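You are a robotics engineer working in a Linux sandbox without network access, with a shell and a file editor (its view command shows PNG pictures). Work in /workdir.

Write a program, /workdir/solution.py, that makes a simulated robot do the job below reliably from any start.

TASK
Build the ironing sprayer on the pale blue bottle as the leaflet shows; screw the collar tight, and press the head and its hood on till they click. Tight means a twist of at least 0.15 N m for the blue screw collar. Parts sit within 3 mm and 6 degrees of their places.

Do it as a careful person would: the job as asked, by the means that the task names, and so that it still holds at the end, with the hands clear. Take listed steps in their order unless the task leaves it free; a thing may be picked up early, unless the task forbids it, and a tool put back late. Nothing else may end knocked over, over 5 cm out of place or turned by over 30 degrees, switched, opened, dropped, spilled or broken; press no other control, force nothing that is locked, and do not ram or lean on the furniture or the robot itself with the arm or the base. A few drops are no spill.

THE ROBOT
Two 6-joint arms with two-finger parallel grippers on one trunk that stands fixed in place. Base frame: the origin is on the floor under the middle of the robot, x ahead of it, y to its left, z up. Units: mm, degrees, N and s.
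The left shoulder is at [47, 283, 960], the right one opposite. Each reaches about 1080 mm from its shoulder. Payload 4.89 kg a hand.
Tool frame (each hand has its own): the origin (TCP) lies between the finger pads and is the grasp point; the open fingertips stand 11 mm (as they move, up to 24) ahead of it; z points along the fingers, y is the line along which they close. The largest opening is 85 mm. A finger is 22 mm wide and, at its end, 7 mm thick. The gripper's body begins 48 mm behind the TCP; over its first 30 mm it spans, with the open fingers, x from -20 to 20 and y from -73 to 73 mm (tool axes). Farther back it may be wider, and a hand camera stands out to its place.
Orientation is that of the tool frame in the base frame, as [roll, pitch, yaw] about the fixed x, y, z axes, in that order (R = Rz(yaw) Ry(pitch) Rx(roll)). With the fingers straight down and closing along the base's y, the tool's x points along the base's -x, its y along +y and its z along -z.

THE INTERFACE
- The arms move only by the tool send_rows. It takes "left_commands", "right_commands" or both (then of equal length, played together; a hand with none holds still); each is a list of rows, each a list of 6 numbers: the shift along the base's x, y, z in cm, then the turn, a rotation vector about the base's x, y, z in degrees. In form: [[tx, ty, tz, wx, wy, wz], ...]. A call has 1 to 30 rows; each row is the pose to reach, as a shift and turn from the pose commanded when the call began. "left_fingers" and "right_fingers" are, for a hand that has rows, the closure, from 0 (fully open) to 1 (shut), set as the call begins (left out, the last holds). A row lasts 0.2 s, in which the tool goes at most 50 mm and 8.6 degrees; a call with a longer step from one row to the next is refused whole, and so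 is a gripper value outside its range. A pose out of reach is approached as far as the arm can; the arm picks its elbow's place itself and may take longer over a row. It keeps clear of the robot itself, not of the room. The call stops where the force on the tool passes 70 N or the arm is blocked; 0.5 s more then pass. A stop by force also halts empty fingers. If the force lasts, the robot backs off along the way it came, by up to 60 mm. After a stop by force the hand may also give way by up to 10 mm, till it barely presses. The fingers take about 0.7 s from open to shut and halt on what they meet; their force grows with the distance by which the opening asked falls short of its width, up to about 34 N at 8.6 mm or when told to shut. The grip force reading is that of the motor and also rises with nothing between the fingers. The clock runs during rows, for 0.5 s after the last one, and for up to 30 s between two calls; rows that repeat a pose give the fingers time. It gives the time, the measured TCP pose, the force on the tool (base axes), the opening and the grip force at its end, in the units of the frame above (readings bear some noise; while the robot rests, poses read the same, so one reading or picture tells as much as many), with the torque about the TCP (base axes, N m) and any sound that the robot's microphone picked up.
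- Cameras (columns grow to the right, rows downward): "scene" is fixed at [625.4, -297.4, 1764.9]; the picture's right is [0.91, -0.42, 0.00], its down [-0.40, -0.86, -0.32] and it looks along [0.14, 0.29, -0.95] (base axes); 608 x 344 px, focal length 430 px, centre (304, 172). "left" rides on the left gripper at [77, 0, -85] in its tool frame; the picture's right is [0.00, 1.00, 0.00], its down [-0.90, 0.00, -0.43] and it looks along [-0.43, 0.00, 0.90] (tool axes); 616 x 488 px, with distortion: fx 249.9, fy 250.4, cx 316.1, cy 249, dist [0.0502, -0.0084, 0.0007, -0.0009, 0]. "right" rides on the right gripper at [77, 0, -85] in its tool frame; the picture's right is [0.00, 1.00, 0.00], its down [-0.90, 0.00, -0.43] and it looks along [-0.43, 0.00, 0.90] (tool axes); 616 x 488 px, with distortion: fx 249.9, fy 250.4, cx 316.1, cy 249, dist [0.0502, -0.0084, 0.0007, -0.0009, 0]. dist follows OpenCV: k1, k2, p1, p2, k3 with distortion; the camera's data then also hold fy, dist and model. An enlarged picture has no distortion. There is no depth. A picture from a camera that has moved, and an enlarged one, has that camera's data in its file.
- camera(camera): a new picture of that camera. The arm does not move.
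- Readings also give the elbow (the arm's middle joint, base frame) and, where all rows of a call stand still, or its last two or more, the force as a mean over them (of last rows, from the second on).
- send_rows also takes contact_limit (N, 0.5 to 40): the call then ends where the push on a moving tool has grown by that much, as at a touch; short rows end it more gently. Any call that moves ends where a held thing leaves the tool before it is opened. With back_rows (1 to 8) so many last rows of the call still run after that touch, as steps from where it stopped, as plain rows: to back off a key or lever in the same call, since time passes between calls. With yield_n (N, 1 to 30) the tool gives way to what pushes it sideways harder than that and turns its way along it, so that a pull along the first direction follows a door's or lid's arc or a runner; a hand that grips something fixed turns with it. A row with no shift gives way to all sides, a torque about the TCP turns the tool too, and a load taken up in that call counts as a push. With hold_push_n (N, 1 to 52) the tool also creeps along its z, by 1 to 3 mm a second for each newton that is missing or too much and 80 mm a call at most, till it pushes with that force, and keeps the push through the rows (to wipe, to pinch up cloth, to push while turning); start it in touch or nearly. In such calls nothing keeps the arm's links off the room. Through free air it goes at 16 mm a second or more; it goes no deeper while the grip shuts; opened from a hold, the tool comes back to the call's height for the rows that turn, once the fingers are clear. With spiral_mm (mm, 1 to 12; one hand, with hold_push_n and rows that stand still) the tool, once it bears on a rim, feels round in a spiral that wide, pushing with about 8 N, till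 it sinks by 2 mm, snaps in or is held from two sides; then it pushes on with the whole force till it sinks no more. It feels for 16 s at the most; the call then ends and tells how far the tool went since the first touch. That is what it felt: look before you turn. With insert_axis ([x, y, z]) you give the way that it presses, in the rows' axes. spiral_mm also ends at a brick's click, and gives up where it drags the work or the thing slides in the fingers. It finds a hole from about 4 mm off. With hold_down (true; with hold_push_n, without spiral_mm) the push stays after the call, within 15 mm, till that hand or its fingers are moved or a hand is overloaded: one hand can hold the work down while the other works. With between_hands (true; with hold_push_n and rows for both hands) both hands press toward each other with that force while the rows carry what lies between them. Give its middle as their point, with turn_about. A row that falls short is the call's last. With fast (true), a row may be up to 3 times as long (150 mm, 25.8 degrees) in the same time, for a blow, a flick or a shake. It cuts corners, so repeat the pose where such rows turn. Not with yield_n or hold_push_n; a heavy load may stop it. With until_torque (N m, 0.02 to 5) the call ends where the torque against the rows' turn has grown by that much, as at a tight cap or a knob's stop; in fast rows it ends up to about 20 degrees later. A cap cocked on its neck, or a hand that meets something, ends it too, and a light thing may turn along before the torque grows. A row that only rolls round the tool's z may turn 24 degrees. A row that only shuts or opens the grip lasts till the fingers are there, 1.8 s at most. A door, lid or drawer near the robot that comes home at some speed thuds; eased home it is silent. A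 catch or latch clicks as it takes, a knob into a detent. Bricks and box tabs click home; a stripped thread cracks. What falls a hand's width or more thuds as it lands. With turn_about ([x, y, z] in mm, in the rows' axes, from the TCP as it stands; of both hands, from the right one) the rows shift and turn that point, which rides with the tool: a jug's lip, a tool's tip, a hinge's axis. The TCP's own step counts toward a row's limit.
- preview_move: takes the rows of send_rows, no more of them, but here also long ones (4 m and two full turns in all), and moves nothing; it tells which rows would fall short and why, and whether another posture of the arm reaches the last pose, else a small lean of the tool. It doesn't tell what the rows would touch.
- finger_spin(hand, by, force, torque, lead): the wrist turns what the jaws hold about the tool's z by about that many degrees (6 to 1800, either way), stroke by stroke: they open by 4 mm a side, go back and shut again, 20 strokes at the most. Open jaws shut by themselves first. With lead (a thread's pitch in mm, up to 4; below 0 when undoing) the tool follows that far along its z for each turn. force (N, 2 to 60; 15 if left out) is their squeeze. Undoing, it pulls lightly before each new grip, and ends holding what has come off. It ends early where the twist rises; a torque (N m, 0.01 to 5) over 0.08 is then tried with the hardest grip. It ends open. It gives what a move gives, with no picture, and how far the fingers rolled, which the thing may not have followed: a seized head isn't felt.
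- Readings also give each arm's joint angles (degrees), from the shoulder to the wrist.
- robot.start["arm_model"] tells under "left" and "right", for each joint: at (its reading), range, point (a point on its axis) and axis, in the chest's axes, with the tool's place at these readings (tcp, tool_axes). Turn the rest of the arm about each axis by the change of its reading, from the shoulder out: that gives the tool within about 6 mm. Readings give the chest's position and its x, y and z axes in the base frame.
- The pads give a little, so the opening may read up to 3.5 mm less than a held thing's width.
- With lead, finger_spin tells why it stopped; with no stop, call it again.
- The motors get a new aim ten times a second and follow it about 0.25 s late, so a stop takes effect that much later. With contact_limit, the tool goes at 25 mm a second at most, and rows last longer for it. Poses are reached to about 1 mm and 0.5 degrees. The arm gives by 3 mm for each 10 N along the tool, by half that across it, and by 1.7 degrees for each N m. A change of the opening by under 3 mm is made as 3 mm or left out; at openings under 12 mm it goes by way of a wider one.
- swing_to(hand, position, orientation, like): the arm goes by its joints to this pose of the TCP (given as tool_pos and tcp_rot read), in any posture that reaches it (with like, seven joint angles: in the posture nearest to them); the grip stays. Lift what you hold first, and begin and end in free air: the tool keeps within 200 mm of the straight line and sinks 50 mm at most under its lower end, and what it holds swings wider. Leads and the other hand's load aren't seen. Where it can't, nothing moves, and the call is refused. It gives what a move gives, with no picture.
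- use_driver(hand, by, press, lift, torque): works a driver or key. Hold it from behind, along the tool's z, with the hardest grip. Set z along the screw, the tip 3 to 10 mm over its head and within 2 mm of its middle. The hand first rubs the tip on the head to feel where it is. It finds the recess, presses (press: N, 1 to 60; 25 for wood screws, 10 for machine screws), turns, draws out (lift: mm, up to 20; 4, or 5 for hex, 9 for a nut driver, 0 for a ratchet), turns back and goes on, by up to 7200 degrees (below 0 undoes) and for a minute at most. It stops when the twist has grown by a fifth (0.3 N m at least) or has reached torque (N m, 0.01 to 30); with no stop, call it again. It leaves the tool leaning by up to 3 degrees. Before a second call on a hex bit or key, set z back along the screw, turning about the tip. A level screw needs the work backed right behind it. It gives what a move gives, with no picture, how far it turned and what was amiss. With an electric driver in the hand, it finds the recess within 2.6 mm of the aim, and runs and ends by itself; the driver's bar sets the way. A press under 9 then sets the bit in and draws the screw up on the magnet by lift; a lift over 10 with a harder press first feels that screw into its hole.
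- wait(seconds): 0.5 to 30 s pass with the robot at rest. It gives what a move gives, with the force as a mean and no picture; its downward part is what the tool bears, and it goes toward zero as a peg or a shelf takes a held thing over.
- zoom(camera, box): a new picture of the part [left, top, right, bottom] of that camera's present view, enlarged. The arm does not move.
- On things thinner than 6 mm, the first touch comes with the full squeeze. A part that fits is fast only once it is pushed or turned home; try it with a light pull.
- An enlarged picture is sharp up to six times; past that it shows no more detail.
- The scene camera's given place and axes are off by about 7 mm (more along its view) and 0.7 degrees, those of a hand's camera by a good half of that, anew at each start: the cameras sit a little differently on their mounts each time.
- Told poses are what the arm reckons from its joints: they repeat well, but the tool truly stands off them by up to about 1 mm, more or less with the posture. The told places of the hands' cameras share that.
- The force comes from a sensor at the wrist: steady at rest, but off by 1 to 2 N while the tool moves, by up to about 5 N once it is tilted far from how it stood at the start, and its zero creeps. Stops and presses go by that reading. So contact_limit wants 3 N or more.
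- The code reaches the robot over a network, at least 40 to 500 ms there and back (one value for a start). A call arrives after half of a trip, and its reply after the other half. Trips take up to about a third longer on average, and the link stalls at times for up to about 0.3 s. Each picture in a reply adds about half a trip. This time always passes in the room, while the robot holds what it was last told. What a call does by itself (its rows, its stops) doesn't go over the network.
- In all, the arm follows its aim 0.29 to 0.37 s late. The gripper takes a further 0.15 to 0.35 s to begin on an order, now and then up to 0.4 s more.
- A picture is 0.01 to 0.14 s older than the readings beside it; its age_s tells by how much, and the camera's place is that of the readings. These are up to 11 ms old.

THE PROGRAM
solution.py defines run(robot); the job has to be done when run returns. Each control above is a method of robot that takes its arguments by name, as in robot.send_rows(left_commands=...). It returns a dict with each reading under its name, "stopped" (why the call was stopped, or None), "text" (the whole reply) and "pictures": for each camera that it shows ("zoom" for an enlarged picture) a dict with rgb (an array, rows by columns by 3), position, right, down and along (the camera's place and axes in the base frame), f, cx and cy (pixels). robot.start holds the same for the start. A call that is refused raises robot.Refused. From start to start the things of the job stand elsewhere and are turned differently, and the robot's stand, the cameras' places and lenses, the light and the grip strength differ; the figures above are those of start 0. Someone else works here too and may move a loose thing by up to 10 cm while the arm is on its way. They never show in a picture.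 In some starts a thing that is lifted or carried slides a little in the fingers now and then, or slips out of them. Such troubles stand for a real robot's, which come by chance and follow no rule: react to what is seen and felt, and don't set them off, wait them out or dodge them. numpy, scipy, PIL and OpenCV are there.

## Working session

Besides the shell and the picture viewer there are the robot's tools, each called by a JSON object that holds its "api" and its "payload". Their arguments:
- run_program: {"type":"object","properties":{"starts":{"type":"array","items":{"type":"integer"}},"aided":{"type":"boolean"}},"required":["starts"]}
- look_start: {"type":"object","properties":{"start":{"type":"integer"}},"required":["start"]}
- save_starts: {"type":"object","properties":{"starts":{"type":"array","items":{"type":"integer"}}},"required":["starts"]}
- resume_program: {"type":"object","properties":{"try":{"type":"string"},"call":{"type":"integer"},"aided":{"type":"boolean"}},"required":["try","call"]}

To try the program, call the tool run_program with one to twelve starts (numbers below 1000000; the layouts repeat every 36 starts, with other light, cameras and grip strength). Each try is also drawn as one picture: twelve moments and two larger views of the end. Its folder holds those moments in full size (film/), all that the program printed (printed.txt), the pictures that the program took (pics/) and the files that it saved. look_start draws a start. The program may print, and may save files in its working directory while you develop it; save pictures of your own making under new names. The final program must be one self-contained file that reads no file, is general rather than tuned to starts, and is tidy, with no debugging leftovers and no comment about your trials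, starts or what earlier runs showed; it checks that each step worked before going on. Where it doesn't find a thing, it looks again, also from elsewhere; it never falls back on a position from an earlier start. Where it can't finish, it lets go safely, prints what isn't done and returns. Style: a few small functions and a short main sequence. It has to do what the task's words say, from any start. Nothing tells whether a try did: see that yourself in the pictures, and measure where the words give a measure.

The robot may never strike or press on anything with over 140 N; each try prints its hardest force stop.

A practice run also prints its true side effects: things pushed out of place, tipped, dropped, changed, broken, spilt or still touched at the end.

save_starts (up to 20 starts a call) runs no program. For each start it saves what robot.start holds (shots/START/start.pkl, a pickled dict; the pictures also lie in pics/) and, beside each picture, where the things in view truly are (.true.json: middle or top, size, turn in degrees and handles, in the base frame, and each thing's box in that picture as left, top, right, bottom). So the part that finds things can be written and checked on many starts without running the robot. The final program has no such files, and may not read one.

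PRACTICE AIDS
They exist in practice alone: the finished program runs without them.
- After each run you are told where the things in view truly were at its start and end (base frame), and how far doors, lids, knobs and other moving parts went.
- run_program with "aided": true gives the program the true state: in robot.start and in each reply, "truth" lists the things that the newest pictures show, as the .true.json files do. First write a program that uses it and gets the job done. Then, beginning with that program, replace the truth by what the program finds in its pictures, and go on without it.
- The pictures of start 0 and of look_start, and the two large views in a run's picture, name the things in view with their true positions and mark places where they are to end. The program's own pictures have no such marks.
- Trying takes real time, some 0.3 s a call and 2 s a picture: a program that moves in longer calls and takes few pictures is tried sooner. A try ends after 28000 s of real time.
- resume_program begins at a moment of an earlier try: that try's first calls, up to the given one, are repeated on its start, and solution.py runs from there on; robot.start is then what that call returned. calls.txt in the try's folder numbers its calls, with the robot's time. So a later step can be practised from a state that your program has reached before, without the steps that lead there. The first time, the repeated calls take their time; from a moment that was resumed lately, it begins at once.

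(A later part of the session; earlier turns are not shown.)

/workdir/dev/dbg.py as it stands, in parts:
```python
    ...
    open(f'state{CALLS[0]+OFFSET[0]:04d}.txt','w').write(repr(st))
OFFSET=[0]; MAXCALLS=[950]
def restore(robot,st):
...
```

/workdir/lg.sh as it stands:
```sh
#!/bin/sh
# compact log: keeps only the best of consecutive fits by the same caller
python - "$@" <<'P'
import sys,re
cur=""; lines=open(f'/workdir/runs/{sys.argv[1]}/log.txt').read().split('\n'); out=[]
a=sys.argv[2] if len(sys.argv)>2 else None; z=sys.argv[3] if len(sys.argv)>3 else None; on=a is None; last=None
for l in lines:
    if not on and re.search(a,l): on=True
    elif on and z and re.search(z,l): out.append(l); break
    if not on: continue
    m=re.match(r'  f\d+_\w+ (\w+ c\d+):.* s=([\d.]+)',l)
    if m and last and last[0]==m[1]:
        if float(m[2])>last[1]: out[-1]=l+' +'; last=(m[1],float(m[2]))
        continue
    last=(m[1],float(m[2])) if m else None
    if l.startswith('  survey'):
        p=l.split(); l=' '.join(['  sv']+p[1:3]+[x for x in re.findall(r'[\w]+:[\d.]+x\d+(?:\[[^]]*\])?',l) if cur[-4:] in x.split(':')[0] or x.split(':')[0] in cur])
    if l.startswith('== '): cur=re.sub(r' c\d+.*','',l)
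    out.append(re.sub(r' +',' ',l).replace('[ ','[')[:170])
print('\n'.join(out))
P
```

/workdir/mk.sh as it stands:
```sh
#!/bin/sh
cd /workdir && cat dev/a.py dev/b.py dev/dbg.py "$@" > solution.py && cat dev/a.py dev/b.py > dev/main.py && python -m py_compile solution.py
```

```bash
cd /workdir && ls runs/048_start21/pics | wc -l; ls runs/048_start21/pics | tail -60 | tr '\n' ' '; ls runs/048_start21 | grep -v '^f[0-9]' | tr '\n' ' '; cat dev/mont.py
```

```text
332
1599_zoom.json 1599_zoom.png 1600_zoom.json 1600_zoom.png 1601_zoom.json 1601_zoom.png 1602_zoom.json 1602_zoom.png 1604_zoom.json 1604_zoom.png 1606_zoom.json 1606_zoom.png 1607_zoom.json 1607_zoom.png 1608_zoom.json 1608_zoom.png 1609_zoom.json 1609_zoom.png 1611_zoom.json 1611_zoom.png 1613_zoom.json 1613_zoom.png 1614_zoom.json 1614_zoom.png 1615_zoom.json 1615_zoom.png 1616_zoom.json 1616_zoom.png 1618_zoom.json 1618_zoom.png 1620_zoom.json 1620_zoom.png 1621_zoom.json 1621_zoom.png 1622_zoom.json 1622_zoom.png 1623_zoom.json 1623_zoom.png 1625_zoom.json 1625_zoom.png 1627_zoom.json 1627_zoom.png 1628_zoom.json 1628_zoom.png 1629_zoom.json 1629_zoom.png 1630_zoom.json 1630_zoom.png 1632_zoom.json 1632_zoom.png 1635_zoom.json 1635_zoom.png 1636_zoom.json 1636_zoom.png 1637_zoom.json 1637_zoom.png 1638_zoom.json 1638_zoom.png 1640_zoom.json 1640_zoom.png calls.txt film film.png log.txt pics printed.txt solution.py state1081.txt state1180.txt state1235.txt state1412.txt state1458.txt survey01.jpg survey01.pkl survey02.jpg survey02.pkl survey03.jpg survey03.pkl survey04.jpg survey04.pkl survey05.jpg survey05.pkl survey06.jpg survey06.pkl survey07.jpg survey07.pkl survey08.jpg survey08.pkl survey09.jpg survey09.pkl survey10.jpg survey10.pkl survey11.jpg survey11.pkl survey12.jpg survey12.pkl survey13.jpg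 survey13.pkl survey14.jpg survey14.pkl survey15.jpg survey15.pkl survey16.jpg survey16.pkl survey17.jpg survey17.pkl trace.txt import sys
from PIL import Image
def mont(files,out,cols,scale=1.0,rot=0):
    ims=[Image.open(f).convert('RGB').rotate(rot) for f in files]
    ims=[i.resize((int(i.width*scale),int(i.height*scale)),Image.LANCZOS) for i in ims]
    w=max(i.width for i in ims);h=max(i.height for i in ims)
    W=Image.new('RGB',(w*cols,h*((len(ims)+cols-1)//cols)))
    for k,i in enumerate(ims): W.paste(i,(w*(k%cols),h*(k//cols)))
    W.save(out)
if __name__=='__main__':
    mont(sys.argv[5:],sys.argv[1],int(sys.argv[2]),float(sys.argv[3]),int(sys.argv[4]))
```

```bash
cd /workdir/runs/048_start21 && ls pics | grep png | sed -n '100,130p' | tr '\n' ' '; python /workdir/dev/mont.py /tmp/m.png 3 0.7 0 pics/1604_zoom.png pics/1606_zoom.png pics/1607_zoom.png pics/1564_zoom.png pics/1565_zoom.png pics/1566_zoom.png 2>&1 | tail -1
```

```text
1544_zoom.png 1545_zoom.png 1550_zoom.png 1551_zoom.png 1552_zoom.png 1553_zoom.png 1555_zoom.png 1556_zoom.png 1557_zoom.png 1558_zoom.png 1559_zoom.png 1564_zoom.png 1565_zoom.png 1566_zoom.png 1567_zoom.png 1568_zoom.png 1570_zoom.png 1571_zoom.png 1572_zoom.png 1573_zoom.png 1574_zoom.png 1576_zoom.png 1578_zoom.png 1579_zoom.png 1580_zoom.png 1581_zoom.png 1583_zoom.png 1585_zoom.png 1586_zoom.png 1587_zoom.png 1588_zoom.png 
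```

View /tmp/m.png

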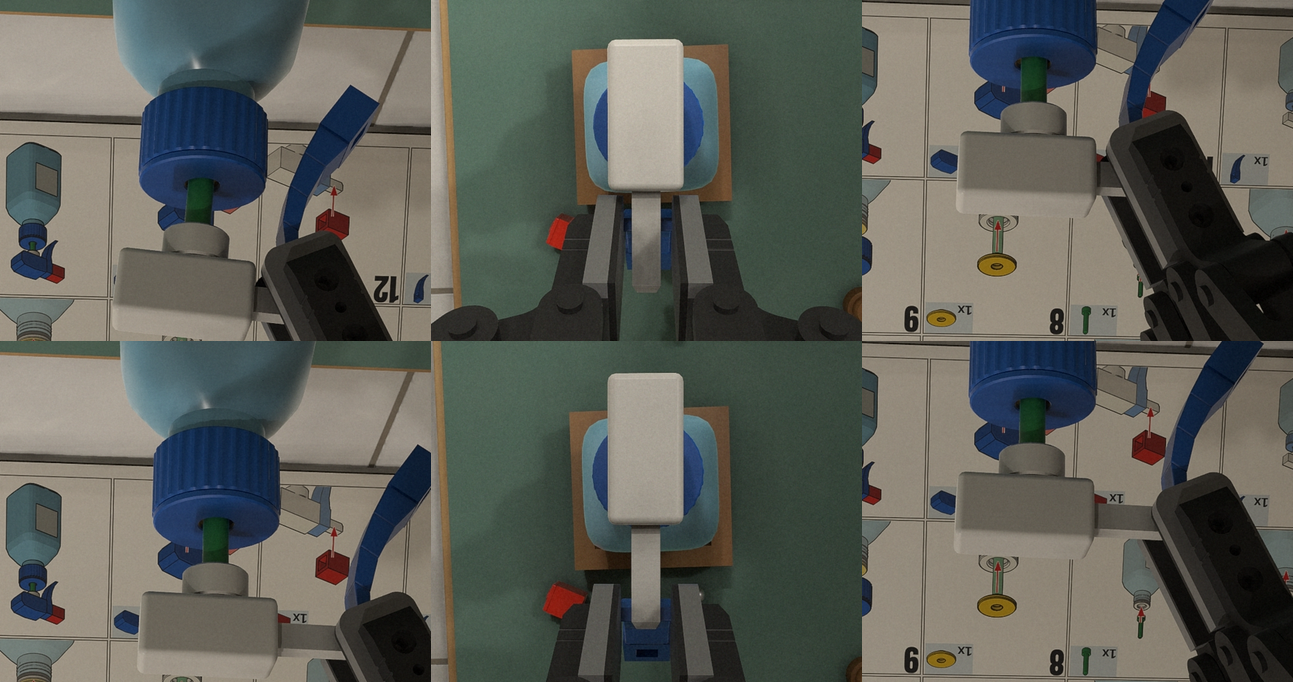

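```bash
cd /workdir/runs/048_start21 && python /workdir/dev/mont.py /tmp/m.png 2 0.55 0 f065_grp.jpg f077_grp.jpg f097_grp.jpg f102_grp.jpg f128_grp.jpg f268_grp.jpg; grep 'measure_held c\(365\|371\|474\)' log.txt
```

```text
  f089_grp measure_held c365: d=[ 0.37  0.2  -0.19] r=[-0.74  0.52 -0.57] s=0.38
  f090_grp measure_held c365: d=[-0.82 -0.    1.33] r=[ 0.03  0.89 -0.  ] s=0.43
  f091_grp measure_held c365: d=[-0.34  0.21 -1.37] r=[-0.78 -0.86 -0.5 ] s=0.40
  f092_grp measure_held c365: d=[-2.8   0.34  4.4 ] r=[-0.22 -0.12 -0.51] s=0.29
  f093_grp measure_held c365: d=[-2.29 -0.19 -1.46] r=[-0.08  0.18  0.19] s=0.33
  f094_grp measure_held c365: d=[-3.6   0.27  5.81] r=[ 0.27  0.49 -0.01] s=0.42
  f095_grp measure_held c365: d=[-5.06 -0.01 -0.54] r=[-0.01 -0.01 -0.  ] s=0.37
  f096_grp measure_held c365: d=[-4.24 -0.34  6.82] r=[-0.11  0.21 -0.11] s=0.32
  f097_grp measure_held c365: d=[-5.09  0.02 -0.97] r=[ 0.03  0.3  -0.1 ] s=0.50
  f098_grp measure_held c365: d=[ 2.   -0.    6.23] r=[-0.    0.14 -0.06] s=0.35
  f099_grp measure_held c365: d=[-5.44  0.71 -1.92] r=[ 0.05  0.27 -0.11] s=0.44
  f101_grp measure_held c371: d=[ 0.29  0.   -0.44] r=[-0.04 -0.08 -0.  ] s=0.51
  f102_grp measure_held c371: d=[-4.53  0.03 -3.34] r=[-0.3  -0.06  0.14] s=0.56
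  f103_grp measure_held c371: d=[-0.77  0.36 -0.6 ] r=[ 0.08  0.15 -0.09] s=0.44
  f104_grp measure_held c371: d=[-4.31  0.01 -3.2 ] r=[-0.12  1.05  0.03] s=0.53
  f105_grp measure_held c371: d=[-0.12 -0.   -3.97] r=[-0.03  0.29 -0.02] s=0.45
  f106_grp measure_held c371: d=[-3.02 -0.35 -1.67] r=[0.01 0.63 0.01] s=0.50
  f107_grp measure_held c371: d=[-5.75 -0.1  -1.85] r=[ 0.15 -0.36 -0.04] s=0.48
  f108_grp measure_held c371: d=[ 4.76 -0.2   2.35] r=[0.   0.17 0.25] s=0.44
  f109_grp measure_held c371: d=[-5.64 -0.1  -4.31] r=[ 0.16 -0.43 -0.03] s=0.45
  f110_grp measure_held c371: d=[ 3.09 -0.03  4.24] r=[0.03 0.98 0.23] s=0.48
  f111_grp measure_held c371: d=[-4.6  -0.08 -2.49] r=[ 0.12 -0.82 -0.03] s=0.43
  f258_grp measure_held c474: d=[-0.28  0.    0.43] r=[-0.06 -0.15  0.05] s=0.59
  f259_grp measure_held c474: d=[0.45 0.01 2.02] r=[ 0.09  1.34 -0.08] s=0.50
  f260_grp measure_held c474: d=[-0.15  0.35  0.11] r=[-0.1  -2.78  0.12] s=0.58
  f261_grp measure_held c474: d=[1.48 0.04 0.79] r=[ 0.05  0.4  -0.13] s=0.38
  f262_grp measure_held c474: d=[-3.23 -0.32 -0.67] r=[-0.08 -0.03 -0.  ] s=0.46
  f263_grp measure_held c474: d=[-0.55 -0.38  4.44] r=[0.43 0.14 0.05] s=0.36
  f264_grp measure_held c474: d=[-3.38  0.11 -2.29] r=[-0.13 -1.14  0.11] s=0.47
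  f265_grp measure_held c474: d=[ 4.33 -0.25  2.06] r=[0.18 0.14 0.13] s=0.46
  f266_grp measure_held c474: d=[-4.55 -0.07 -4.16] r=[-0.02 -2.43  0.11] s=0.49
  f267_grp measure_held c474: d=[-0.65 -0.01  6.71] r=[ 0.24 -0.42  0.03] s=0.36
  f268_grp measure_held c474: d=[-3.16 -0.38 -5.85] r=[ 0.08 -0.24 -0.24] s=0.62
```

View /tmp/m.png

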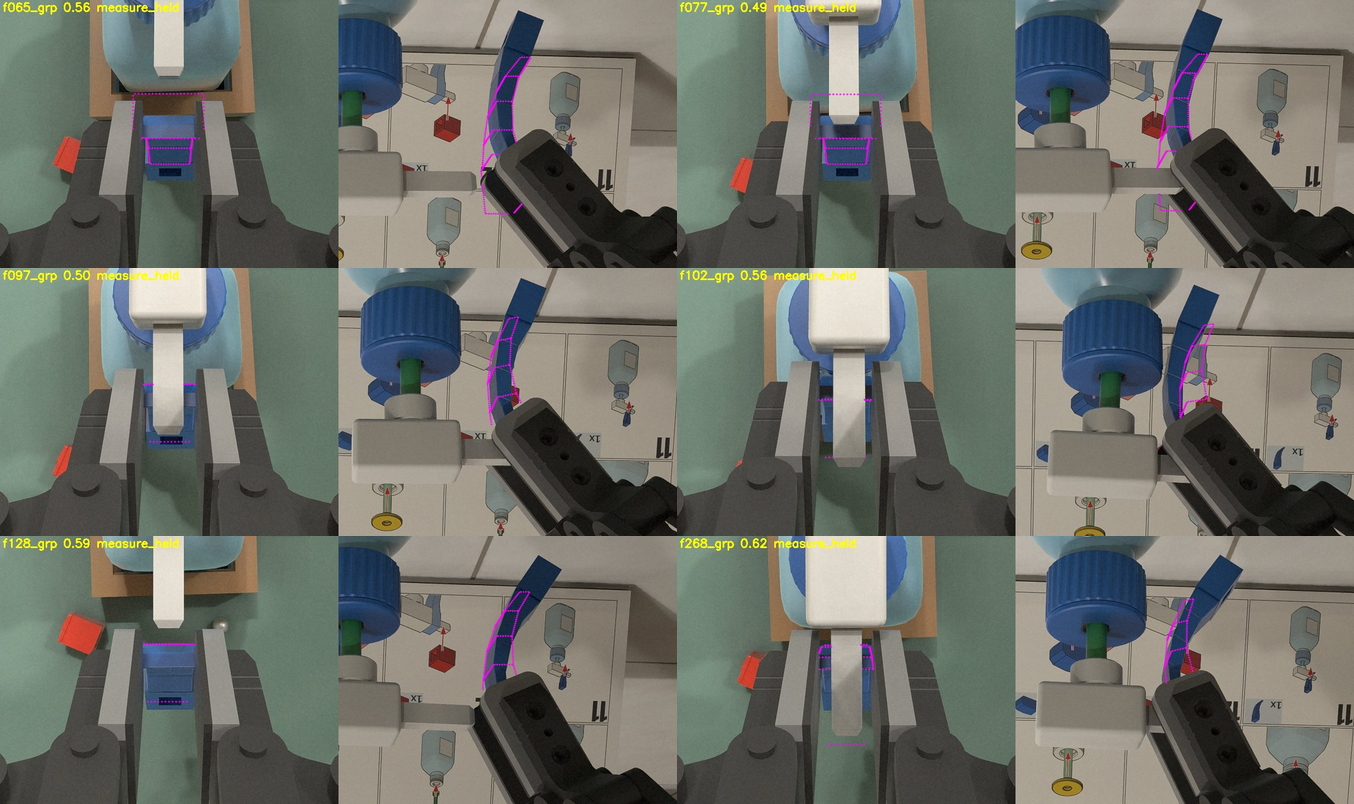

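```bash
cd /workdir && sed -i 's/MAXCALLS=\[950\]/MAXCALLS=[750]/' dev/dbg.py && ./mk.sh
```

```text
(no output)
```

{"api": "run_program", "payload": {"starts": [40,45,50,55,60,65,70,48], "aided": true}}

```text
start 40: the program ran to its end; ended at 1818 s after 751 calls; force stops 0; side effects: sp hood is still touched; picture: runs/049_start40/film.png
truly, at the start (base frame, mm): black neck seal middle [765.0, 210.0, 774.0], turned -90.0 degrees; white pump barrel middle [765.0, 275.0, 788.0], turned -90.0 degrees; long dip tube middle [765.0, 340.0, 802.0], turned -90.0 degrees; steel return spring middle [811.0, 208.0, 774.0], turned 15.0 degrees; green pump piston middle [864.0, 159.0, 785.0], turned 87.0 degrees; yellow guide bush middle [765.0, -10.0, 774.0], turned -90.0 degrees; blue trigger middle [875.0, -19.0, 806.0], turned -90.0 degrees; red spray nozzle middle [875.0, -105.0, 784.0], turned -90.0 degrees; blue screw collar middle [802.0, -246.0, 773.0], turned 169.0 degrees; white spray head middle [765.0, -159.0, 789.0], turned -90.0 degrees; blue head hood middle [825.0, -155.0, 773.0], turned 17.0 degrees
truly, at the end (base frame, mm): black neck seal middle [885.0, 100.0, 885.0], turned 89.0 degrees; white pump barrel middle [885.0, 100.0, 867.0], turned -29.0 degrees; long dip tube middle [885.0, 100.0, 813.0], turned -94.0 degrees; steel return spring middle [885.0, 100.0, 865.0], turned 2.0 degrees; green pump piston middle [885.0, 101.0, 900.0], turned 145.0 degrees; yellow guide bush middle [885.0, 100.0, 892.0], turned -100.0 degrees; blue trigger middle [903.0, 120.0, 911.0], turned -132.0 degrees; red spray nozzle middle [910.0, 128.0, 930.0], turned -133.0 degrees; blue screw collar middle [885.0, 100.0, 888.0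], turned 167.0 degrees; white spray head middle [894.0, 110.0, 927.0], turned -132.0 degrees; blue head hood middle [735.0, -96.0, 788.0], turned 120.0 degrees; sprayer work board middle [840.0, 100.0, 794.0], turned -90.0 degrees; pale blue sprayer bottle middle [885.0, 100.0, 824.0], turned -91.0 degrees; left built-in cupboard door middle [714.0, 17.0, 373.0], turned to 0.0 degrees (shut 0.0, open 108.0)
truly, parts that move: top left built-in cupboard drawer slides from 0 (shut) to 353 (open) mm: 0 at the start, 0 to 0 on the way, 0 at the end; left built-in cupboard door turns from 0 (shut) to 108 (open) degrees: 0 at the start, 0 to 0 on the way, 0 at the end; right built-in cupboard door turns from 0 (shut) to 108 (open) degrees: 0 at the start, 0 to 0 on the way, 0 at the end
Trouble: the hood is not where it was seen
oal)], goal)
    ~~~~~~~~~^^^^^^^^^^^^^^^^^^^^^^^^^^^^^^^^^^^^^^^^^^^^^^^^^^^^^^^^^^^^^^^^^^^^^^^^^^^^^^^^^
  File "solution.py", line 456, in move
    return self.play(poses[1:] + poses[-1:], **options)
           ~~~~~~~~~^^^^^^^^^^^^^^^^^^^^^^^^^^^^^^^^^^^
  File "solution.py", line 440, in play
    reply = self.robot.send_rows(**{self.side + "_commands": np.round(rows, 4).tolist()}, **options)
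  File "solution.py", line 1511, in g
    if CALLS[0]>MAXCALLS[0]: raise RuntimeError('too many calls')
                             ^^^^^^^^^^^^^^^^^^^^^^^^^^^^^^^^^^^^
RuntimeError: too many calls

start 45: the program ran to its end; ended at 1146 s after 627 calls; force stops 0; side effects: none; picture: runs/049_start45/film.png
truly, at the start (base frame, mm): black neck seal middle [715.0, 260.0, 774.0], turned -90.0 degrees; white pump barrel middle [650.0, 221.0, 788.0], turned 77.0 degrees; long dip tube middle [715.0, 390.0, 802.0], turned -90.0 degrees; steel return spring middle [753.0, 184.0, 774.0], turned -91.0 degrees; green pump piston middle [799.0, 299.0, 785.0], turned -132.0 degrees; yellow guide bush middle [715.0, 40.0, 774.0], turned -90.0 degrees; blue trigger middle [825.0, 31.0, 806.0], turned -90.0 degrees; red spray nozzle middle [825.0, -55.0, 784.0], turned -90.0 degrees; blue screw collar middle [763.0, -72.0, 773.0], turned 147.0 degrees; white spray head middle [715.0, -109.0, 789.0], turned -90.0 degrees; blue head hood middle [710.0, -216.0, 773.0], turned 45.0 degrees; pale blue sprayer bottle middle [835.0, 150.0, 824.0], turned -90.0 degrees; sprayer work board middle [790.0, 150.0, 794.0], turned -90.0 degrees
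truly, at the end (base frame, mm): black neck seal middle [835.0, 150.0, 885.0], turned -60.0 degrees; white pump barrel middle [835.0, 150.0, 867.0], turned 81.0 degrees; long dip tube middle [835.0, 150.0, 813.0], turned -99.0 degrees; steel return spring middle [835.0, 150.0, 865.0], turned -91.0 degrees; green pump piston middle [835.0, 151.0, 900.0], turned -113.0 degrees; yellow guide bush middle [835.0, 150.0, 892.0], turned -92.0 degrees; blue trigger middle [835.0, 176.0, 912.0], turned -91.0 degrees; red spray nozzle middle [836.0, 186.0, 932.0], turned -91.0 degrees; blue screw collar middle [835.0, 150.0, 888.0], turned 140.0 degrees; white spray head middle [835.0, 162.0, 927.0], turned -91.0 degrees; blue head hood middle [835.0, 146.0, 934.0], turned -91.0 degrees
truly, parts that move: top left built-in cupboard drawer slides from 0 (shut) to 353 (open) mm: 0 at the start, 0 to 0 on the way, 0 at the end; left built-in cupboard door turns from 0 (shut) to 108 (open) degrees: 0 at the start, 0 to 0 on the way, 0 at the end; right built-in cupboard door turns from 0 (shut) to 108 (open) degrees: 0 at the start, 0 to 0 on the way, 0 at the end
The sprayer is built.

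start 50: the program ran to its end; ended at 1672 s after 751 calls; force stops 0; side effects: none; picture: runs/049_start50/film.png
truly, at the start (base frame, mm): black neck seal middle [765.0, 110.0, 774.0], turned -90.0 degrees; white pump barrel middle [767.0, -57.0, 788.0], turned -131.0 degrees; long dip tube middle [765.0, 240.0, 802.0], turned -90.0 degrees; steel return spring middle [829.0, 91.0, 774.0], turned -149.0 degrees; green pump piston middle [870.0, 250.0, 785.0], turned -90.0 degrees; yellow guide bush middle [765.0, -110.0, 774.0], turned -90.0 degrees; blue trigger middle [875.0, -119.0, 806.0], turned -90.0 degrees; red spray nozzle middle [875.0, -205.0, 784.0], turned -90.0 degrees; blue screw collar middle [853.0, -361.0, 773.0], turned -150.0 degrees; white spray head middle [765.0, -259.0, 789.0], turned -90.0 degrees; blue head hood middle [805.0, -179.0, 773.0], turned 12.0 degrees
truly, at the end (base frame, mm): black neck seal middle [885.0, 0.0, 885.0], turned -88.0 degrees; white pump barrel middle [885.0, 0.0, 867.0], turned -134.0 degrees; long dip tube middle [885.0, -1.0, 813.0], turned -128.0 degrees; steel return spring middle [885.0, -1.0, 865.0], turned -140.0 degrees; green pump piston middle [885.0, 1.0, 900.0], turned -102.0 degrees; yellow guide bush middle [885.0, 0.0, 892.0], turned -98.0 degrees; blue trigger middle [886.0, 27.0, 911.0], turned -91.0 degrees; red spray nozzle middle [886.0, 37.0, 931.0], turned -91.0 degrees; blue screw collar middle [885.0, 0.0, 888.0], turned -143.0 degrees; white spray head middle [886.0, 13.0, 927.0], turned -91.0 degrees; blue head hood middle [735.0, -195.0, 773.0], turned -60.0 degrees; sprayer work board middle [840.0, 0.0, 794.0], turned -90.0 degrees; pale blue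 sprayer bottle middle [885.0, 0.0, 824.0], turned -91.0 degrees
truly, parts that move: top left built-in cupboard drawer slides from 0 (shut) to 353 (open) mm: 0 at the start, 0 to 0 on the way, 0 at the end; left built-in cupboard door turns from 0 (shut) to 108 (open) degrees: 0 at the start, 0 to 0 on the way, 0 at the end
Trouble: the hood cannot be gripped
oal)], goal)
    ~~~~~~~~~^^^^^^^^^^^^^^^^^^^^^^^^^^^^^^^^^^^^^^^^^^^^^^^^^^^^^^^^^^^^^^^^^^^^^^^^^^^^^^^^^
  File "solution.py", line 456, in move
    return self.play(poses[1:] + poses[-1:], **options)
           ~~~~~~~~~^^^^^^^^^^^^^^^^^^^^^^^^^^^^^^^^^^^
  File "solution.py", line 440, in play
    reply = self.robot.send_rows(**{self.side + "_commands": np.round(rows, 4).tolist()}, **options)
  File "solution.py", line 1511, in g
    if CALLS[0]>MAXCALLS[0]: raise RuntimeError('too many calls')
                             ^^^^^^^^^^^^^^^^^^^^^^^^^^^^^^^^^^^^
RuntimeError: too many calls

start 55: the program ran to its end; ended at 1539 s after 751 calls; force stops 0; side effects: none; picture: runs/049_start55/film.png
truly, at the start (base frame, mm): black neck seal middle [665.0, 210.0, 774.0], turned -90.0 degrees; white pump barrel middle [615.0, 233.0, 788.0], turned -28.0 degrees; long dip tube middle [665.0, 340.0, 802.0], turned -90.0 degrees; steel return spring middle [821.0, 173.0, 774.0], turned -75.0 degrees; green pump piston middle [814.0, 49.0, 785.0], turned -105.0 degrees; yellow guide bush middle [665.0, -10.0, 774.0], turned -90.0 degrees; blue trigger middle [775.0, -19.0, 806.0], turned -90.0 degrees; red spray nozzle middle [775.0, -105.0, 784.0], turned -90.0 degrees; blue screw collar middle [721.0, -136.0, 773.0], turned 124.0 degrees; white spray head middle [665.0, -159.0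, 789.0], turned -90.0 degrees; blue head hood middle [641.0, -74.0, 773.0], turned 39.0 degrees; pale blue sprayer bottle middle [785.0, 100.0, 824.0], turned -90.0 degrees; sprayer work board middle [740.0, 100.0, 794.0], turned -90.0 degrees
truly, at the end (base frame, mm): black neck seal middle [785.0, 99.0, 885.0], turned 30.0 degrees; white pump barrel middle [785.0, 99.0, 867.0], turned -30.0 degrees; long dip tube middle [785.0, 99.0, 813.0], turned -114.0 degrees; steel return spring middle [785.0, 99.0, 865.0], turned -39.0 degrees; green pump piston middle [785.0, 100.0, 900.0], turned -147.0 degrees; yellow guide bush middle [785.0, 99.0, 892.0], turned -95.0 degrees; blue trigger middle [784.0, 127.0, 910.0], turned -90.0 degrees; red spray nozzle middle [784.0, 139.0, 929.0], turned -89.0 degrees; blue screw collar middle [785.0, 100.0, 888.0], turned 130.0 degrees; white spray head middle [785.0, 113.0, 926.0], turned -89.0 degrees; blue head hood middle [634.0, -95.0, 773.0], turned -48.0 degrees; pale blue sprayer bottle middle [785.0, 100.0, 824.0], turned -90.0 degrees; sprayer work board middle [740.0, 100.0, 794.0], turned -90.0 degrees
truly, parts that move: top left built-in cupboard drawer slides from 0 (shut) to 353 (open) mm: 0 at the start, 0 to 0 on the way, 0 at the end; left built-in cupboard door turns from 0 (shut) to 108 (open) degrees: 0 at the start, 0 to 0 on the way, 0 at the end
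Trouble: the hood cannot be gripped
~~~^^^^^^^^^^^^^^^^^
  File "solution.py", line 481, in open_to
    self.play([self.aim] * 2, **{self.side + "_fingers": float(np.clip(1 - width / 85.5, 0, 1))})
    ~~~~~~~~~^^^^^^^^^^^^^^^^^^^^^^^^^^^^^^^^^^^^^^^^^^^^^^^^^^^^^^^^^^^^^^^^^^^^^^^^^^^^^^^^^^^^
  File "solution.py", line 440, in play
    reply = self.robot.send_rows(**{self.side + "_commands": np.round(rows, 4).tolist()}, **options)
  File "solution.py", line 1511, in g
    if CALLS[0]>MAXCALLS[0]: raise RuntimeError('too many calls')
                             ^^^^^^^^^^^^^^^^^^^^^^^^^^^^^^^^^^^^
RuntimeError: too many calls

start 60: the program ran to its end; ended at 1391 s after 697 calls; force stops 0; side effects: none; picture: runs/049_start60/film.png
truly, at the start (base frame, mm): black neck seal middle [665.0, 110.0, 774.0], turned -90.0 degrees; white pump barrel middle [632.0, 23.0, 788.0], turned -18.0 degrees; long dip tube middle [665.0, 240.0, 802.0], turned -90.0 degrees; steel return spring middle [812.0, 83.0, 774.0], turned -15.0 degrees; green pump piston middle [765.0, 149.0, 785.0], turned -145.0 degrees; yellow guide bush middle [665.0, -110.0, 774.0], turned -90.0 degrees; blue trigger middle [775.0, -119.0, 806.0], turned -90.0 degrees; red spray nozzle middle [775.0, -205.0, 784.0], turned -90.0 degrees; blue screw collar middle [708.0, -345.0, 773.0], turned 175.0 degrees; white spray head middle [665.0, -259.0, 789.0], turned -90.0 degrees; blue head hood middle [657.0, -154.0, 773.0], turned -175.0 degrees; pale blue sprayer bottle middle [785.0, 0.0, 824.0], turned -90.0 degrees; sprayer work board middle [740.0, 0.0, 794.0], turned -90.0 degrees
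truly, at the end (base frame, mm): black neck seal middle [785.0, -1.0, 885.0], turned -92.0 degrees; white pump barrel middle [785.0, -1.0, 867.0], turned -16.0 degrees; long dip tube middle [785.0, 0.0, 813.0], turned -106.0 degrees; steel return spring middle [785.0, 0.0, 865.0], turned -10.0 degrees; green pump piston middle [785.0, 0.0, 900.0], turned -151.0 degrees; yellow guide bush middle [785.0, 0.0, 892.0], turned -124.0 degrees; blue trigger middle [785.0, 25.0, 912.0], turned -91.0 degrees; red spray nozzle middle [785.0, 35.0, 932.0], turned -91.0 degrees; blue screw collar middle [785.0, 0.0, 888.0], turned 179.0 degrees; white spray head middle [785.0, 10.0, 927.0], turned -91.0 degrees; blue head hood middle [785.0, -5.0, 934.0], turned -91.0 degrees
truly, parts that move: top left built-in cupboard drawer slides from 0 (shut) to 353 (open) mm: 0 at the start, 0 to 0 on the way, 0 at the end; left built-in cupboard door turns from 0 (shut) to 108 (open) degrees: 0 at the start, 0 to 0 on the way, 0 at the end; right built-in cupboard door turns from 0 (shut) to 108 (open) degrees: 0 at the start, 0 to 0 on the way, 0 at the end
Trouble: stopped in row 8 (right hand): the held thing left the tool; the commanded pose is now the measured one
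Trouble: stopped in row 15 (right hand): the held thing left the tool; the commanded pose is now the measured one
The sprayer is built.

start 65: the program ran to its end; ended at 1742 s after 751 calls; force stops 0; side effects: none; picture: runs/049_start65/film.png
truly, at the start (base frame, mm): black neck seal middle [815.0, 110.0, 774.0], turned -90.0 degrees; white pump barrel middle [752.0, -138.0, 788.0], turned 77.0 degrees; long dip tube middle [815.0, 240.0, 802.0], turned -90.0 degrees; steel return spring middle [901.0, -53.0, 774.0], turned -150.0 degrees; green pump piston middle [864.0, 36.0, 785.0], turned 79.0 degrees; yellow guide bush middle [815.0, -110.0, 774.0], turned -90.0 degrees; blue trigger middle [925.0, -119.0, 806.0], turned -90.0 degrees; red spray nozzle middle [925.0, -205.0, 784.0], turned -90.0 degrees; blue screw collar middle [815.0, -180.0, 773.0], turned -90.0 degrees; white spray head middle [815.0, -259.0, 789.0], turned -90.0 degrees; blue head hood middle [881.0, -218.0, 773.0], turned 96.0 degrees
truly, at the end (base frame, mm): black neck seal middle [935.0, 0.0, 885.0], turned -89.0 degrees; white pump barrel middle [935.0, 0.0, 867.0], turned -10.0 degrees; long dip tube middle [935.0, 0.0, 813.0], turned -102.0 degrees; green pump piston middle [936.0, 1.0, 900.0], turned 86.0 degrees; yellow guide bush middle [936.0, 0.0, 892.0], turned -88.0 degrees; blue trigger middle [957.0, 17.0, 910.0], turned -141.0 degrees; red spray nozzle middle [966.0, 24.0, 929.0], turned -141.0 degrees; blue screw collar middle [935.0, 0.0, 888.0], turned -122.0 degrees; white spray head middle [946.0, 8.0, 926.0], turned -142.0 degrees; blue head hood middle [784.0, -194.0, 773.0], turned 108.0 degrees; sprayer work board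 middle [890.0, 0.0, 794.0], turned -90.0 degrees; pale blue sprayer bottle middle [935.0, 0.0, 824.0], turned -89.0 degrees
truly, parts that move: top left built-in cupboard drawer slides from 0 (shut) to 353 (open) mm: 0 at the start, 0 to 0 on the way, 0 at the end; left built-in cupboard door turns from 0 (shut) to 108 (open) degrees: 0 at the start, 0 to 0 on the way, 0 at the end; right built-in cupboard door turns from 0 (shut) to 108 (open) degrees: 0 at the start, 0 to 0 on the way, 0 at the end
Trouble: the part is not in the fingers as it should be
Trouble: the hood cannot be gripped
^^^^^^^^^^^^^^^^^^^^
  File "solution.py", line 481, in open_to
    self.play([self.aim] * 2, **{self.side + "_fingers": float(np.clip(1 - width / 85.5, 0, 1))})
    ~~~~~~~~~^^^^^^^^^^^^^^^^^^^^^^^^^^^^^^^^^^^^^^^^^^^^^^^^^^^^^^^^^^^^^^^^^^^^^^^^^^^^^^^^^^^^
  File "solution.py", line 440, in play
    reply = self.robot.send_rows(**{self.side + "_commands": np.round(rows, 4).tolist()}, **options)
  File "solution.py", line 1511, in g
    if CALLS[0]>MAXCALLS[0]: raise RuntimeError('too many calls')
                             ^^^^^^^^^^^^^^^^^^^^^^^^^^^^^^^^^^^^
RuntimeError: too many calls

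start 70: the program ran to its end; ended at 1549 s after 751 calls; force stops 0; side effects: none; picture: runs/049_start70/film.png
truly, at the start (base frame, mm): black neck seal middle [715.0, 210.0, 774.0], turned -90.0 degrees; white pump barrel middle [717.0, 169.0, 788.0], turned -180.0 degrees; long dip tube middle [715.0, 340.0, 802.0], turned -90.0 degrees; steel return spring middle [770.0, 106.0, 774.0], turned -177.0 degrees; green pump piston middle [744.0, 74.0, 785.0], turned -76.0 degrees; yellow guide bush middle [715.0, -10.0, 774.0], turned -90.0 degrees; blue trigger middle [825.0, -19.0, 806.0], turned -90.0 degrees; red spray nozzle middle [825.0, -105.0, 784.0], turned -90.0 degrees; blue screw collar middle [711.0, -60.0, 773.0], turned 101.0 degrees; white spray head middle [715.0, -159.0, 789.0], turned -90.0 degrees; blue head hood middle [764.0, -228.0, 773.0], turned 171.0 degrees
truly, at the end (base frame, mm): black neck seal middle [835.0, 100.0, 885.0], turned -44.0 degrees; white pump barrel middle [835.0, 100.0, 867.0], turned -178.0 degrees; long dip tube middle [835.0, 100.0, 813.0], turned -83.0 degrees; steel return spring middle [835.0, 100.0, 865.0], turned -177.0 degrees; green pump piston middle [835.0, 101.0, 900.0], turned -85.0 degrees; yellow guide bush middle [835.0, 100.0, 892.0], turned -108.0 degrees; blue trigger middle [835.0, 127.0, 911.0], turned -91.0 degrees; red spray nozzle middle [836.0, 138.0, 930.0], turned -91.0 degrees; blue screw collar middle [835.0, 100.0, 888.0], turned 72.0 degrees; white spray head middle [835.0, 113.0, 927.0], turned -91.0 degrees; blue head hood middle [686.0, -95.0, 773.0], turned -60.0 degrees; sprayer work board middle [790.0, 100.0, 794.0], turned -90.0 degrees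; pale blue sprayer bottle middle [835.0, 100.0, 824.0], turned -91.0 degrees
truly, parts that move: top left built-in cupboard drawer slides from 0 (shut) to 353 (open) mm: 0 at the start, 0 to 0 on the way, 0 at the end; left built-in cupboard door turns from 0 (shut) to 108 (open) degrees: 0 at the start, 0 to 0 on the way, 0 at the end
Trouble: stopped in row 6 (right hand): the held thing left the tool; the commanded pose is now the measured one
Trouble: the hood cannot be gripped
oal)], goal)
    ~~~~~~~~~^^^^^^^^^^^^^^^^^^^^^^^^^^^^^^^^^^^^^^^^^^^^^^^^^^^^^^^^^^^^^^^^^^^^^^^^^^^^^^^^^
  File "solution.py", line 456, in move
    return self.play(poses[1:] + poses[-1:], **options)
           ~~~~~~~~~^^^^^^^^^^^^^^^^^^^^^^^^^^^^^^^^^^^
  File "solution.py", line 440, in play
    reply = self.robot.send_rows(**{self.side + "_commands": np.round(rows, 4).tolist()}, **options)
  File "solution.py", line 1511, in g
    if CALLS[0]>MAXCALLS[0]: raise RuntimeError('too many calls')
                             ^^^^^^^^^^^^^^^^^^^^^^^^^^^^^^^^^^^^
RuntimeError: too many calls

start 48: the program ran to its end; ended at 1756 s after 751 calls; force stops 0; side effects: none; picture: runs/049_start48/film.png
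truly, at the start (base frame, mm): black neck seal middle [765.0, 260.0, 774.0], turned -90.0 degrees; white pump barrel middle [730.0, 200.0, 788.0], turned 1.0 degrees; long dip tube middle [765.0, 390.0, 802.0], turned -90.0 degrees; steel valve ball middle [870.0, 270.0, 782.0], turned -90.0 degrees; steel return spring middle [831.0, 212.0, 774.0], turned 132.0 degrees; green pump piston middle [787.0, 114.0, 785.0], turned -145.0 degrees; yellow guide bush middle [765.0, 40.0, 774.0], turned -90.0 degrees; blue trigger middle [875.0, 31.0, 806.0], turned -90.0 degrees; red spray nozzle middle [875.0, -55.0, 784.0], turned -90.0 degrees; blue screw collar middle [747.0, -9.0, 773.0], turned 159.0 degrees; white spray head middle [765.0, -109.0, 789.0], turned -90.0 degrees; blue head hood middle [836.0, -190.0, 773.0], turned -154.0 degrees
truly, at the end (base frame, mm): black neck seal middle [885.0, 150.0, 885.0], turned -62.0 degrees; white pump barrel middle [885.0, 150.0, 867.0], turned 8.0 degrees; long dip tube middle [885.0, 150.0, 813.0], turned -121.0 degrees; green pump piston middle [886.0, 150.0, 900.0], turned -155.0 degrees; yellow guide bush middle [885.0, 150.0, 892.0], turned -98.0 degrees; blue trigger middle [904.0, 169.0, 910.0], turned -134.0 degrees; red spray nozzle middle [912.0, 178.0, 928.0], turned -134.0 degrees; blue screw collar middle [885.0, 150.0, 888.0], turned 146.0 degrees; white spray head middle [894.0, 160.0, 926.0], turned -134.0 degrees; blue head hood middle [735.0, -46.0, 773.0], turned -60.0 degrees; pale blue sprayer bottle middle [885.0, 150.0, 824.0], turned -90.0 degrees; sprayer work board middle [840.0, 150.0, 794.0], turned -90.0 degrees
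truly, parts that move: top left built-in cupboard drawer slides from 0 (shut) to 353 (open) mm: 0 at the start, 0 to 0 on the way, 0 at the end; left built-in cupboard door turns from 0 (shut) to 108 (open) degrees: 0 at the start, 0 to 0 on the way, 0 at the end
Trouble: stopped in row 21 (right hand): the held thing left the tool; the commanded pose is now the measured one
~~~^^^^^^^^^^^^^^^^^
  File "solution.py", line 481, in open_to
    self.play([self.aim] * 2, **{self.side + "_fingers": float(np.clip(1 - width / 85.5, 0, 1))})
    ~~~~~~~~~^^^^^^^^^^^^^^^^^^^^^^^^^^^^^^^^^^^^^^^^^^^^^^^^^^^^^^^^^^^^^^^^^^^^^^^^^^^^^^^^^^^^
  File "solution.py", line 440, in play
    reply = self.robot.send_rows(**{self.side + "_commands": np.round(rows, 4).tolist()}, **options)
  File "solution.py", line 1511, in g
    if CALLS[0]>MAXCALLS[0]: raise RuntimeError('too many calls')
                             ^^^^^^^^^^^^^^^^^^^^^^^^^^^^^^^^^^^^
RuntimeError: too many calls
```

```bash
cd /workdir; for d in runs/049_*; do echo $d; grep -E '^!!|^end|thud' $d/log.txt | cut -c1-140; done
```

```text
runs/049_start40
!! reposition c636: the hood is not where it was seen
!! press_hood c636: the hood is not where it was seen
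end c751 1947s
runs/049_start45
end c627 1413s
runs/049_start48
!! set_down c668: stopped in row 21 (right hand): the held thing left the tool; the commanded pose is now the measured one
!! reposition c668: stopped in row 21 (right hand): the held thing left the tool; the commanded pose is now the measured one
!! press_hood c668: stopped in row 21 (right hand): the held thing left the tool; the commanded pose is now the measured one
end c751 2003s
runs/049_start50
!! press_hood c729: the hood cannot be gripped
end c751 1849s
runs/049_start55
!! press_hood c682: the hood cannot be gripped
end c751 1703s
runs/049_start60
  [446 send_rows t=863.4] heard: thud | stopped in row 8 (right hand): the held thing left the tool; the commanded pose is now the measured 
!! slide_on c446: stopped in row 8 (right hand): the held thing left the tool; the commanded pose is now the measured one
  [474 send_rows t=941.5] heard: thud | stopped in row 15 (right hand): the held thing left the tool; the commanded pose is now the measured
!! set_down c474: stopped in row 15 (right hand): the held thing left the tool; the commanded pose is now the measured one
!! reposition c474: stopped in row 15 (right hand): the held thing left the tool; the commanded pose is now the measured one
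!! slide_on c474: stopped in row 15 (right hand): the held thing left the tool; the commanded pose is now the measured one
end c697 1678s
runs/049_start65
!! lower_in c86: the part is not in the fingers as it should be
!! press_hood c750: the hood cannot be gripped
end c751 1853s
runs/049_start70
  [281 send_rows t=529.6] heard: thud | stopped in row 6 (right hand): the held thing left the tool; the commanded pose is now the measured 
!! lower_in c281: stopped in row 6 (right hand): the held thing left the tool; the commanded pose is now the measured one
!! press_hood c731: the hood cannot be gripped
end c751 1779s
```

```bash
cd /workdir && for s in 50 55; do ./lg.sh 049_start$s '== press_hood' | grep -v '^ T \(blue t\|red\|white\|pale\)' | cut -c1-140 | head -24; done;  ./lg.sh 049_start45 '== press_hood' | grep -v '^ T \(blue t\|red\|white\|pale\)' | cut -c1-140 | head -44
```

```text
== press_hood hood c535 1199s
 heading 89.0
 HEAD c542 [0.86 0.34 0.65] nod=4.5 roll=-0.3 yaw=86.6 slack {'trigger': 0.3, 'nozzle': 0.8} [0.72, 0.91, 0.78, 0.82, 0.81]
== handle_head c542 1215s
 HEAD c562 [1. 0.95 0.38] nod=0.4 roll=-0.2 yaw=89.4 slack {'trigger': -0.0, 'nozzle': -0.3} [0.58, 0.63, 0.48, 0.49, 0.55, 0.59, 0.38, 0.51
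 T blue head hood [805.0, -179.0, 773.0] 12.0 0 [762.0, 785.0]
 sv 14 right
 inspect hood n=2 [806.87 -178.23 762.53] up=[0. 0. 1.] yaw=-167 s=1.00
 T blue head hood [805.0, -179.0, 773.0] 12.0 0 [762.0, 785.0]
== reposition hood c569 1344s
 take hood right [] w=25.0 yaw=13 lean=0 room=8
 f082_HOOD take c572: [806.37 -177.56 762.53] d=[-0.5 0.67 0. ] up=[0. 0.] yaw=-167.3 s=0.93
 [584 send_rows t=1192.3] stopped in row 7 (right hand): contact
 set down [-150.81 -194.41 0. ] up=[0. 0. 1.]
 sv 15 right hood:0.95x8[-151, -196]
 inspect hood n=8 [735.48 -193.52 761.92] up=[0. 0. 1.] yaw=-216 s=1.00
 T blue head hood [734.0, -194.0, 773.0] -36.0 0 [762.0, 785.0]
== reposition hood c592 1403s
 take hood right [] w=41.0 yaw=-126 lean=8 room=8
 f084_HOOD take c596: [734.81 -193.58 761.92] d=[-0.67 -0.07 0. ] up=[0. 0.] yaw=144.9 s=0.82
 set down [-150.5 -194.13 0. ] up=[0. 0. 1.]
 sv 16 right hood:0.95x8[-149, -197]
 inspect hood n=8 [736.07 -193.85 762.18] up=[0. 0. 1.] yaw=-240 s=1.00
 T blue head hood [735.0, -195.0, 773.0] -60.0 0 [762.0, 785.0]
== press_hood hood c510 1034s
 heading 89.0
 HEAD c517 [-0.2 0.97 1.32] nod=3.6 roll=-0.2 yaw=91.4 slack {'trigger': 0.4, 'nozzle': 0.7} [0.86, 0.89, 0.84, 0.92, 0.84]
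 T blue head hood [641.0, -74.0, 773.0] 39.0 0 [762.0, 785.0]
 sv 14 right hood:0.94x2[-141, -174]
 inspect hood n=2 [641.64 -74.63 762. ] up=[0. 0. 1.] yaw=-141 s=1.00
 T blue head hood [641.0, -74.0, 773.0] 39.0 0 [762.0, 785.0]
== reposition hood c524 1065s
 take hood right [] w=25.0 yaw=39 lean=0 room=8
 f079_HOOD take c527: [640.89 -74.77 762. ] d=[-0.75 -0.14 0. ] up=[0. 0.] yaw=-140.9 s=0.81
 set down [-150.91 -194.59 0. ] up=[0. 0. 1.]
 sv 15 right hood:0.93x8[-149, -195]
 inspect hood n=8 [633.73 -94.64 761.92] up=[0. 0. 1.] yaw=-204 s=1.00
 T blue head hood [634.0, -94.0, 773.0] -24.0 0 [762.0, 785.0]
== reposition hood c547 1133s
 take hood right [] w=41.0 yaw=-114 lean=8 room=8
 f081_HOOD take c551: [633.91 -94.77 761.92] d=[0.18 -0.14 0. ] up=[0. 0.] yaw=156.3 s=0.98
 [563 send_rows t=1030.0] stopped in row 7 (right hand): contact
 set down [-150.67 -194.26 0. ] up=[0. 0. 1.]
 sv 16 right hood:0.94x8[-149, -195]
 inspect hood n=8 [634.61 -94.57 761.75] up=[0. 0. 1.] yaw=-228 s=1.00
 T blue head hood [635.0, -94.0, 773.0] -48.0 0 [762.0, 785.0]
== reposition hood c572 1195s
 take hood right [] w=41.0 yaw=-138 lean=8 room=8
== press_hood hood c552 1218s
 heading 62.0
 HEAD c559 [0.76 0.97 1.15] nod=3.4 roll=-1.8 yaw=61.1 slack {'trigger': -0.1, 'nozzle': -0.5} [0.82, 0.92, 0.79, 0.9, 0.85]
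 T blue head hood [710.0, -216.0, 773.0] 45.0 0 [762.0, 785.0]
 sv 14 right hood:0.93x2[-125, -366]
 inspect hood n=2 [710.12 -215.59 761.48] up=[0. 0. 1.] yaw=-135 s=1.00
 T blue head hood [710.0, -216.0, 773.0] 45.0 0 [762.0, 785.0]
 take hood right [0] w=25.0 yaw=45 lean=45 room=8
 f110_HOOD take c569: [710.24 -215.9 761.48] d=[0.13 -0.31 0. ] up=[0. 0.] yaw=-134.5 s=0.92
 HEAD c584 [0.62 1.19 1.2 ] nod=3.4 roll=-1.7 yaw=60.9 slack {'trigger': -0.0, 'nozzle': -0.2} [0.78, 0.87, 0.77, 0.88, 0.79]
 f112_grp measure_held c586: d=[-0.48 -0.62 0.38] r=[-0.01 0.74 0.39] s=0.84
 offset [-65.86 0.06 34.25]
 HEAD c589 [0.61 1.12 1.07] nod=3.0 roll=-0.9 yaw=62.3 slack {'trigger': 0.3, 'nozzle': 0.1} [0.85, 0.92, 0.85, 0.94, 0.77]
 f114_grp measure_held c591: d=[0.76 -0.19 -0.64] r=[0.17 -0.55 0.31] s=0.78
 offset [-2.08 1.39 26.13]
 [597 send_rows t=1074.7] heard: snap | stopped in row 14 (right hand): contact
== square_up head c600 1332s
 HEAD c607 [0.07 0.37 0.97] nod=4.5 roll=-1.9 yaw=62.9 slack {'trigger': 0.5, 'nozzle': 0.2} [0.73, 0.77, 0.76, 0.89, 0.72]
== handle_head c607 1349s
 HEAD c625 [-0.6 0.24 0.89] nod=-1.5 roll=0.6 yaw=89.1 slack {'trigger': 0.3, 'nozzle': -0.1} [0.75, 0.75, 0.78, 0.94, 0.75]
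 T blue head hood [835.0, 146.0, 934.0] -91.0 1 [922.0, 946.0]
end c627 1413s
```

```bash
cd /workdir && cat dev/u1.py | head -40; cat dev/v1.py | head -60; ls runs/049_start55/state*
```

```text
import sys; sys.path.insert(0,'dev'); sys.path.insert(0,'.')
from main import *
import main, pickle, glob, time
from lay import truth
np.set_printoptions(precision=1,suppress=True,linewidth=170)
NAMES={'seal':'black neck seal','barrel':'white pump barrel','dip tube':'long dip tube','ball':'steel valve ball','spring':'steel return spring','piston':'green pump piston','bush':'yellow guide bush','collar':'blue screw collar','head':'white spray head','trigger':'blue trigger','nozzle':'red spray nozzle','hood':'blue head hood'}
def load(f):
    d,board=pickle.load(open(f,'rb'))
    return View(dict(rgb=cv2.imdecode(d['rgb'],1),f=d['f'],cx=d['c'][0]+.5,cy=d['c'][1]+.5),d['tool'],d['camera'],[]),board
if __name__=='__main__':
  res={p.name:[[],[]] for p in PARTS}
  for d in sorted(glob.glob('runs/028_start*')):
    s=int(d.split('start')[1]); T=truth(s)
    for f in sorted(glob.glob(d+'/survey*.pkl')):
        v,board=load(f); seen=sightings(v,PARTS,board)
        for p in PARTS:
            c=np.array(T[NAMES[p.name]]['centre'] if NAMES[p.name] in T else apply(board@p.stand,p.middle))
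            r=seen.get(p,[])
            ok=[(m,q) for m,q in r if norm(apply(q,p.middle)[:2]-c[:2])<10]
            bad=[(m,q) for m,q in r if norm(apply(q,p.middle)[:2]-c[:2])>=10]
            px=v.project(c)
            if (px>5).all() and (px<[611,483]).all(): res[p.name][0].append(f'{ok[0][0]:.2f}x{len(ok)}' if ok else f'MISS{s}')
            if bad and bad[0][0]>.55: res[p.name][1].append(f'{s}:{bad[0][0]:.2f}{(inv(board)@bad[0][1])[:2,3].round().astype(int).tolist()}'.replace(' ',''))
  for k,(a,b) in res.items(): print(k,*a); print('    false',*b)
import sys; sys.path.insert(0,'dev'); sys.path.insert(0,'.')
from main import *
import main, pickle, glob, time
from PIL import Image
np.set_printoptions(precision=2,suppress=True,linewidth=170)
class Fake: start=pickle.load(open('shots/0/start.pkl','rb'))
def loadfit(f):
    vs,place,out,by=pickle.load(open(f,'rb'))
    views=[View(dict(rgb=cv2.imdecode(d['rgb'],1),f=d['f'],cx=d['c'][0]+.5,cy=d['c'][1]+.5),d['tool'],d['camera'],[(finger_shape(w),t) for w,t,_ in d['hands']]) for d in vs]
    return views,place,out,by,vs[0]['hands']
def overlay(shape,view,place,screens=()):
    im=np.ascontiguousarray((255*(view.rgb/255.)**.8).astype('u1'))
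    _,px,_=view.outline(shape,place,screens)
    for p in px: cv2.circle(im,(int(round(p[0]*8)),int(round(p[1]*8))),8,(255,0,255),-1,cv2.LINE_AA,3)
    return im
def bench_from(statefile):
    st=eval(open(statefile).read()); b=Bench(Fake); by={p.name:p for p in PARTS}
    b.board=np.array(st['board']); b.places={by[n]:np.array(q) for n,q in st['places'].items()}
    return b
import json
def loadpic(f,statefile,side):
    st=eval(open(statefile).read())['hands'][side=='right']; j=json.load(open(f.replace('.png','.json')))
    j['rgb']=np.array(Image.open(f).convert('RGB')); axes=np.array([j['right'],j['down'],j['along']]).T
    R=Rotation.from_matrix(axes@CAMERA[:3,:3].T).as_matrix(); tool=pose(np.array(j['position'])-R@CAMERA[:3,3]+st['bias'],R)
    return View(j,tool,tool@np.array(st['mount']),[])
runs/049_start55/state0038.txt
runs/049_start55/state0066.txt
runs/049_start55/state0099.txt
runs/049_start55/state0135.txt
runs/049_start55/state0165.txt
runs/049_start55/state0195.txt
runs/049_start55/state0221.txt
runs/049_start55/state0252.txt
runs/049_start55/state0284.txt
runs/049_start55/state0373.txt
runs/049_start55/state0401.txt
runs/049_start55/state0461.txt
runs/049_start55/state0510.txt
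runs/049_start55/state0689.txt
```

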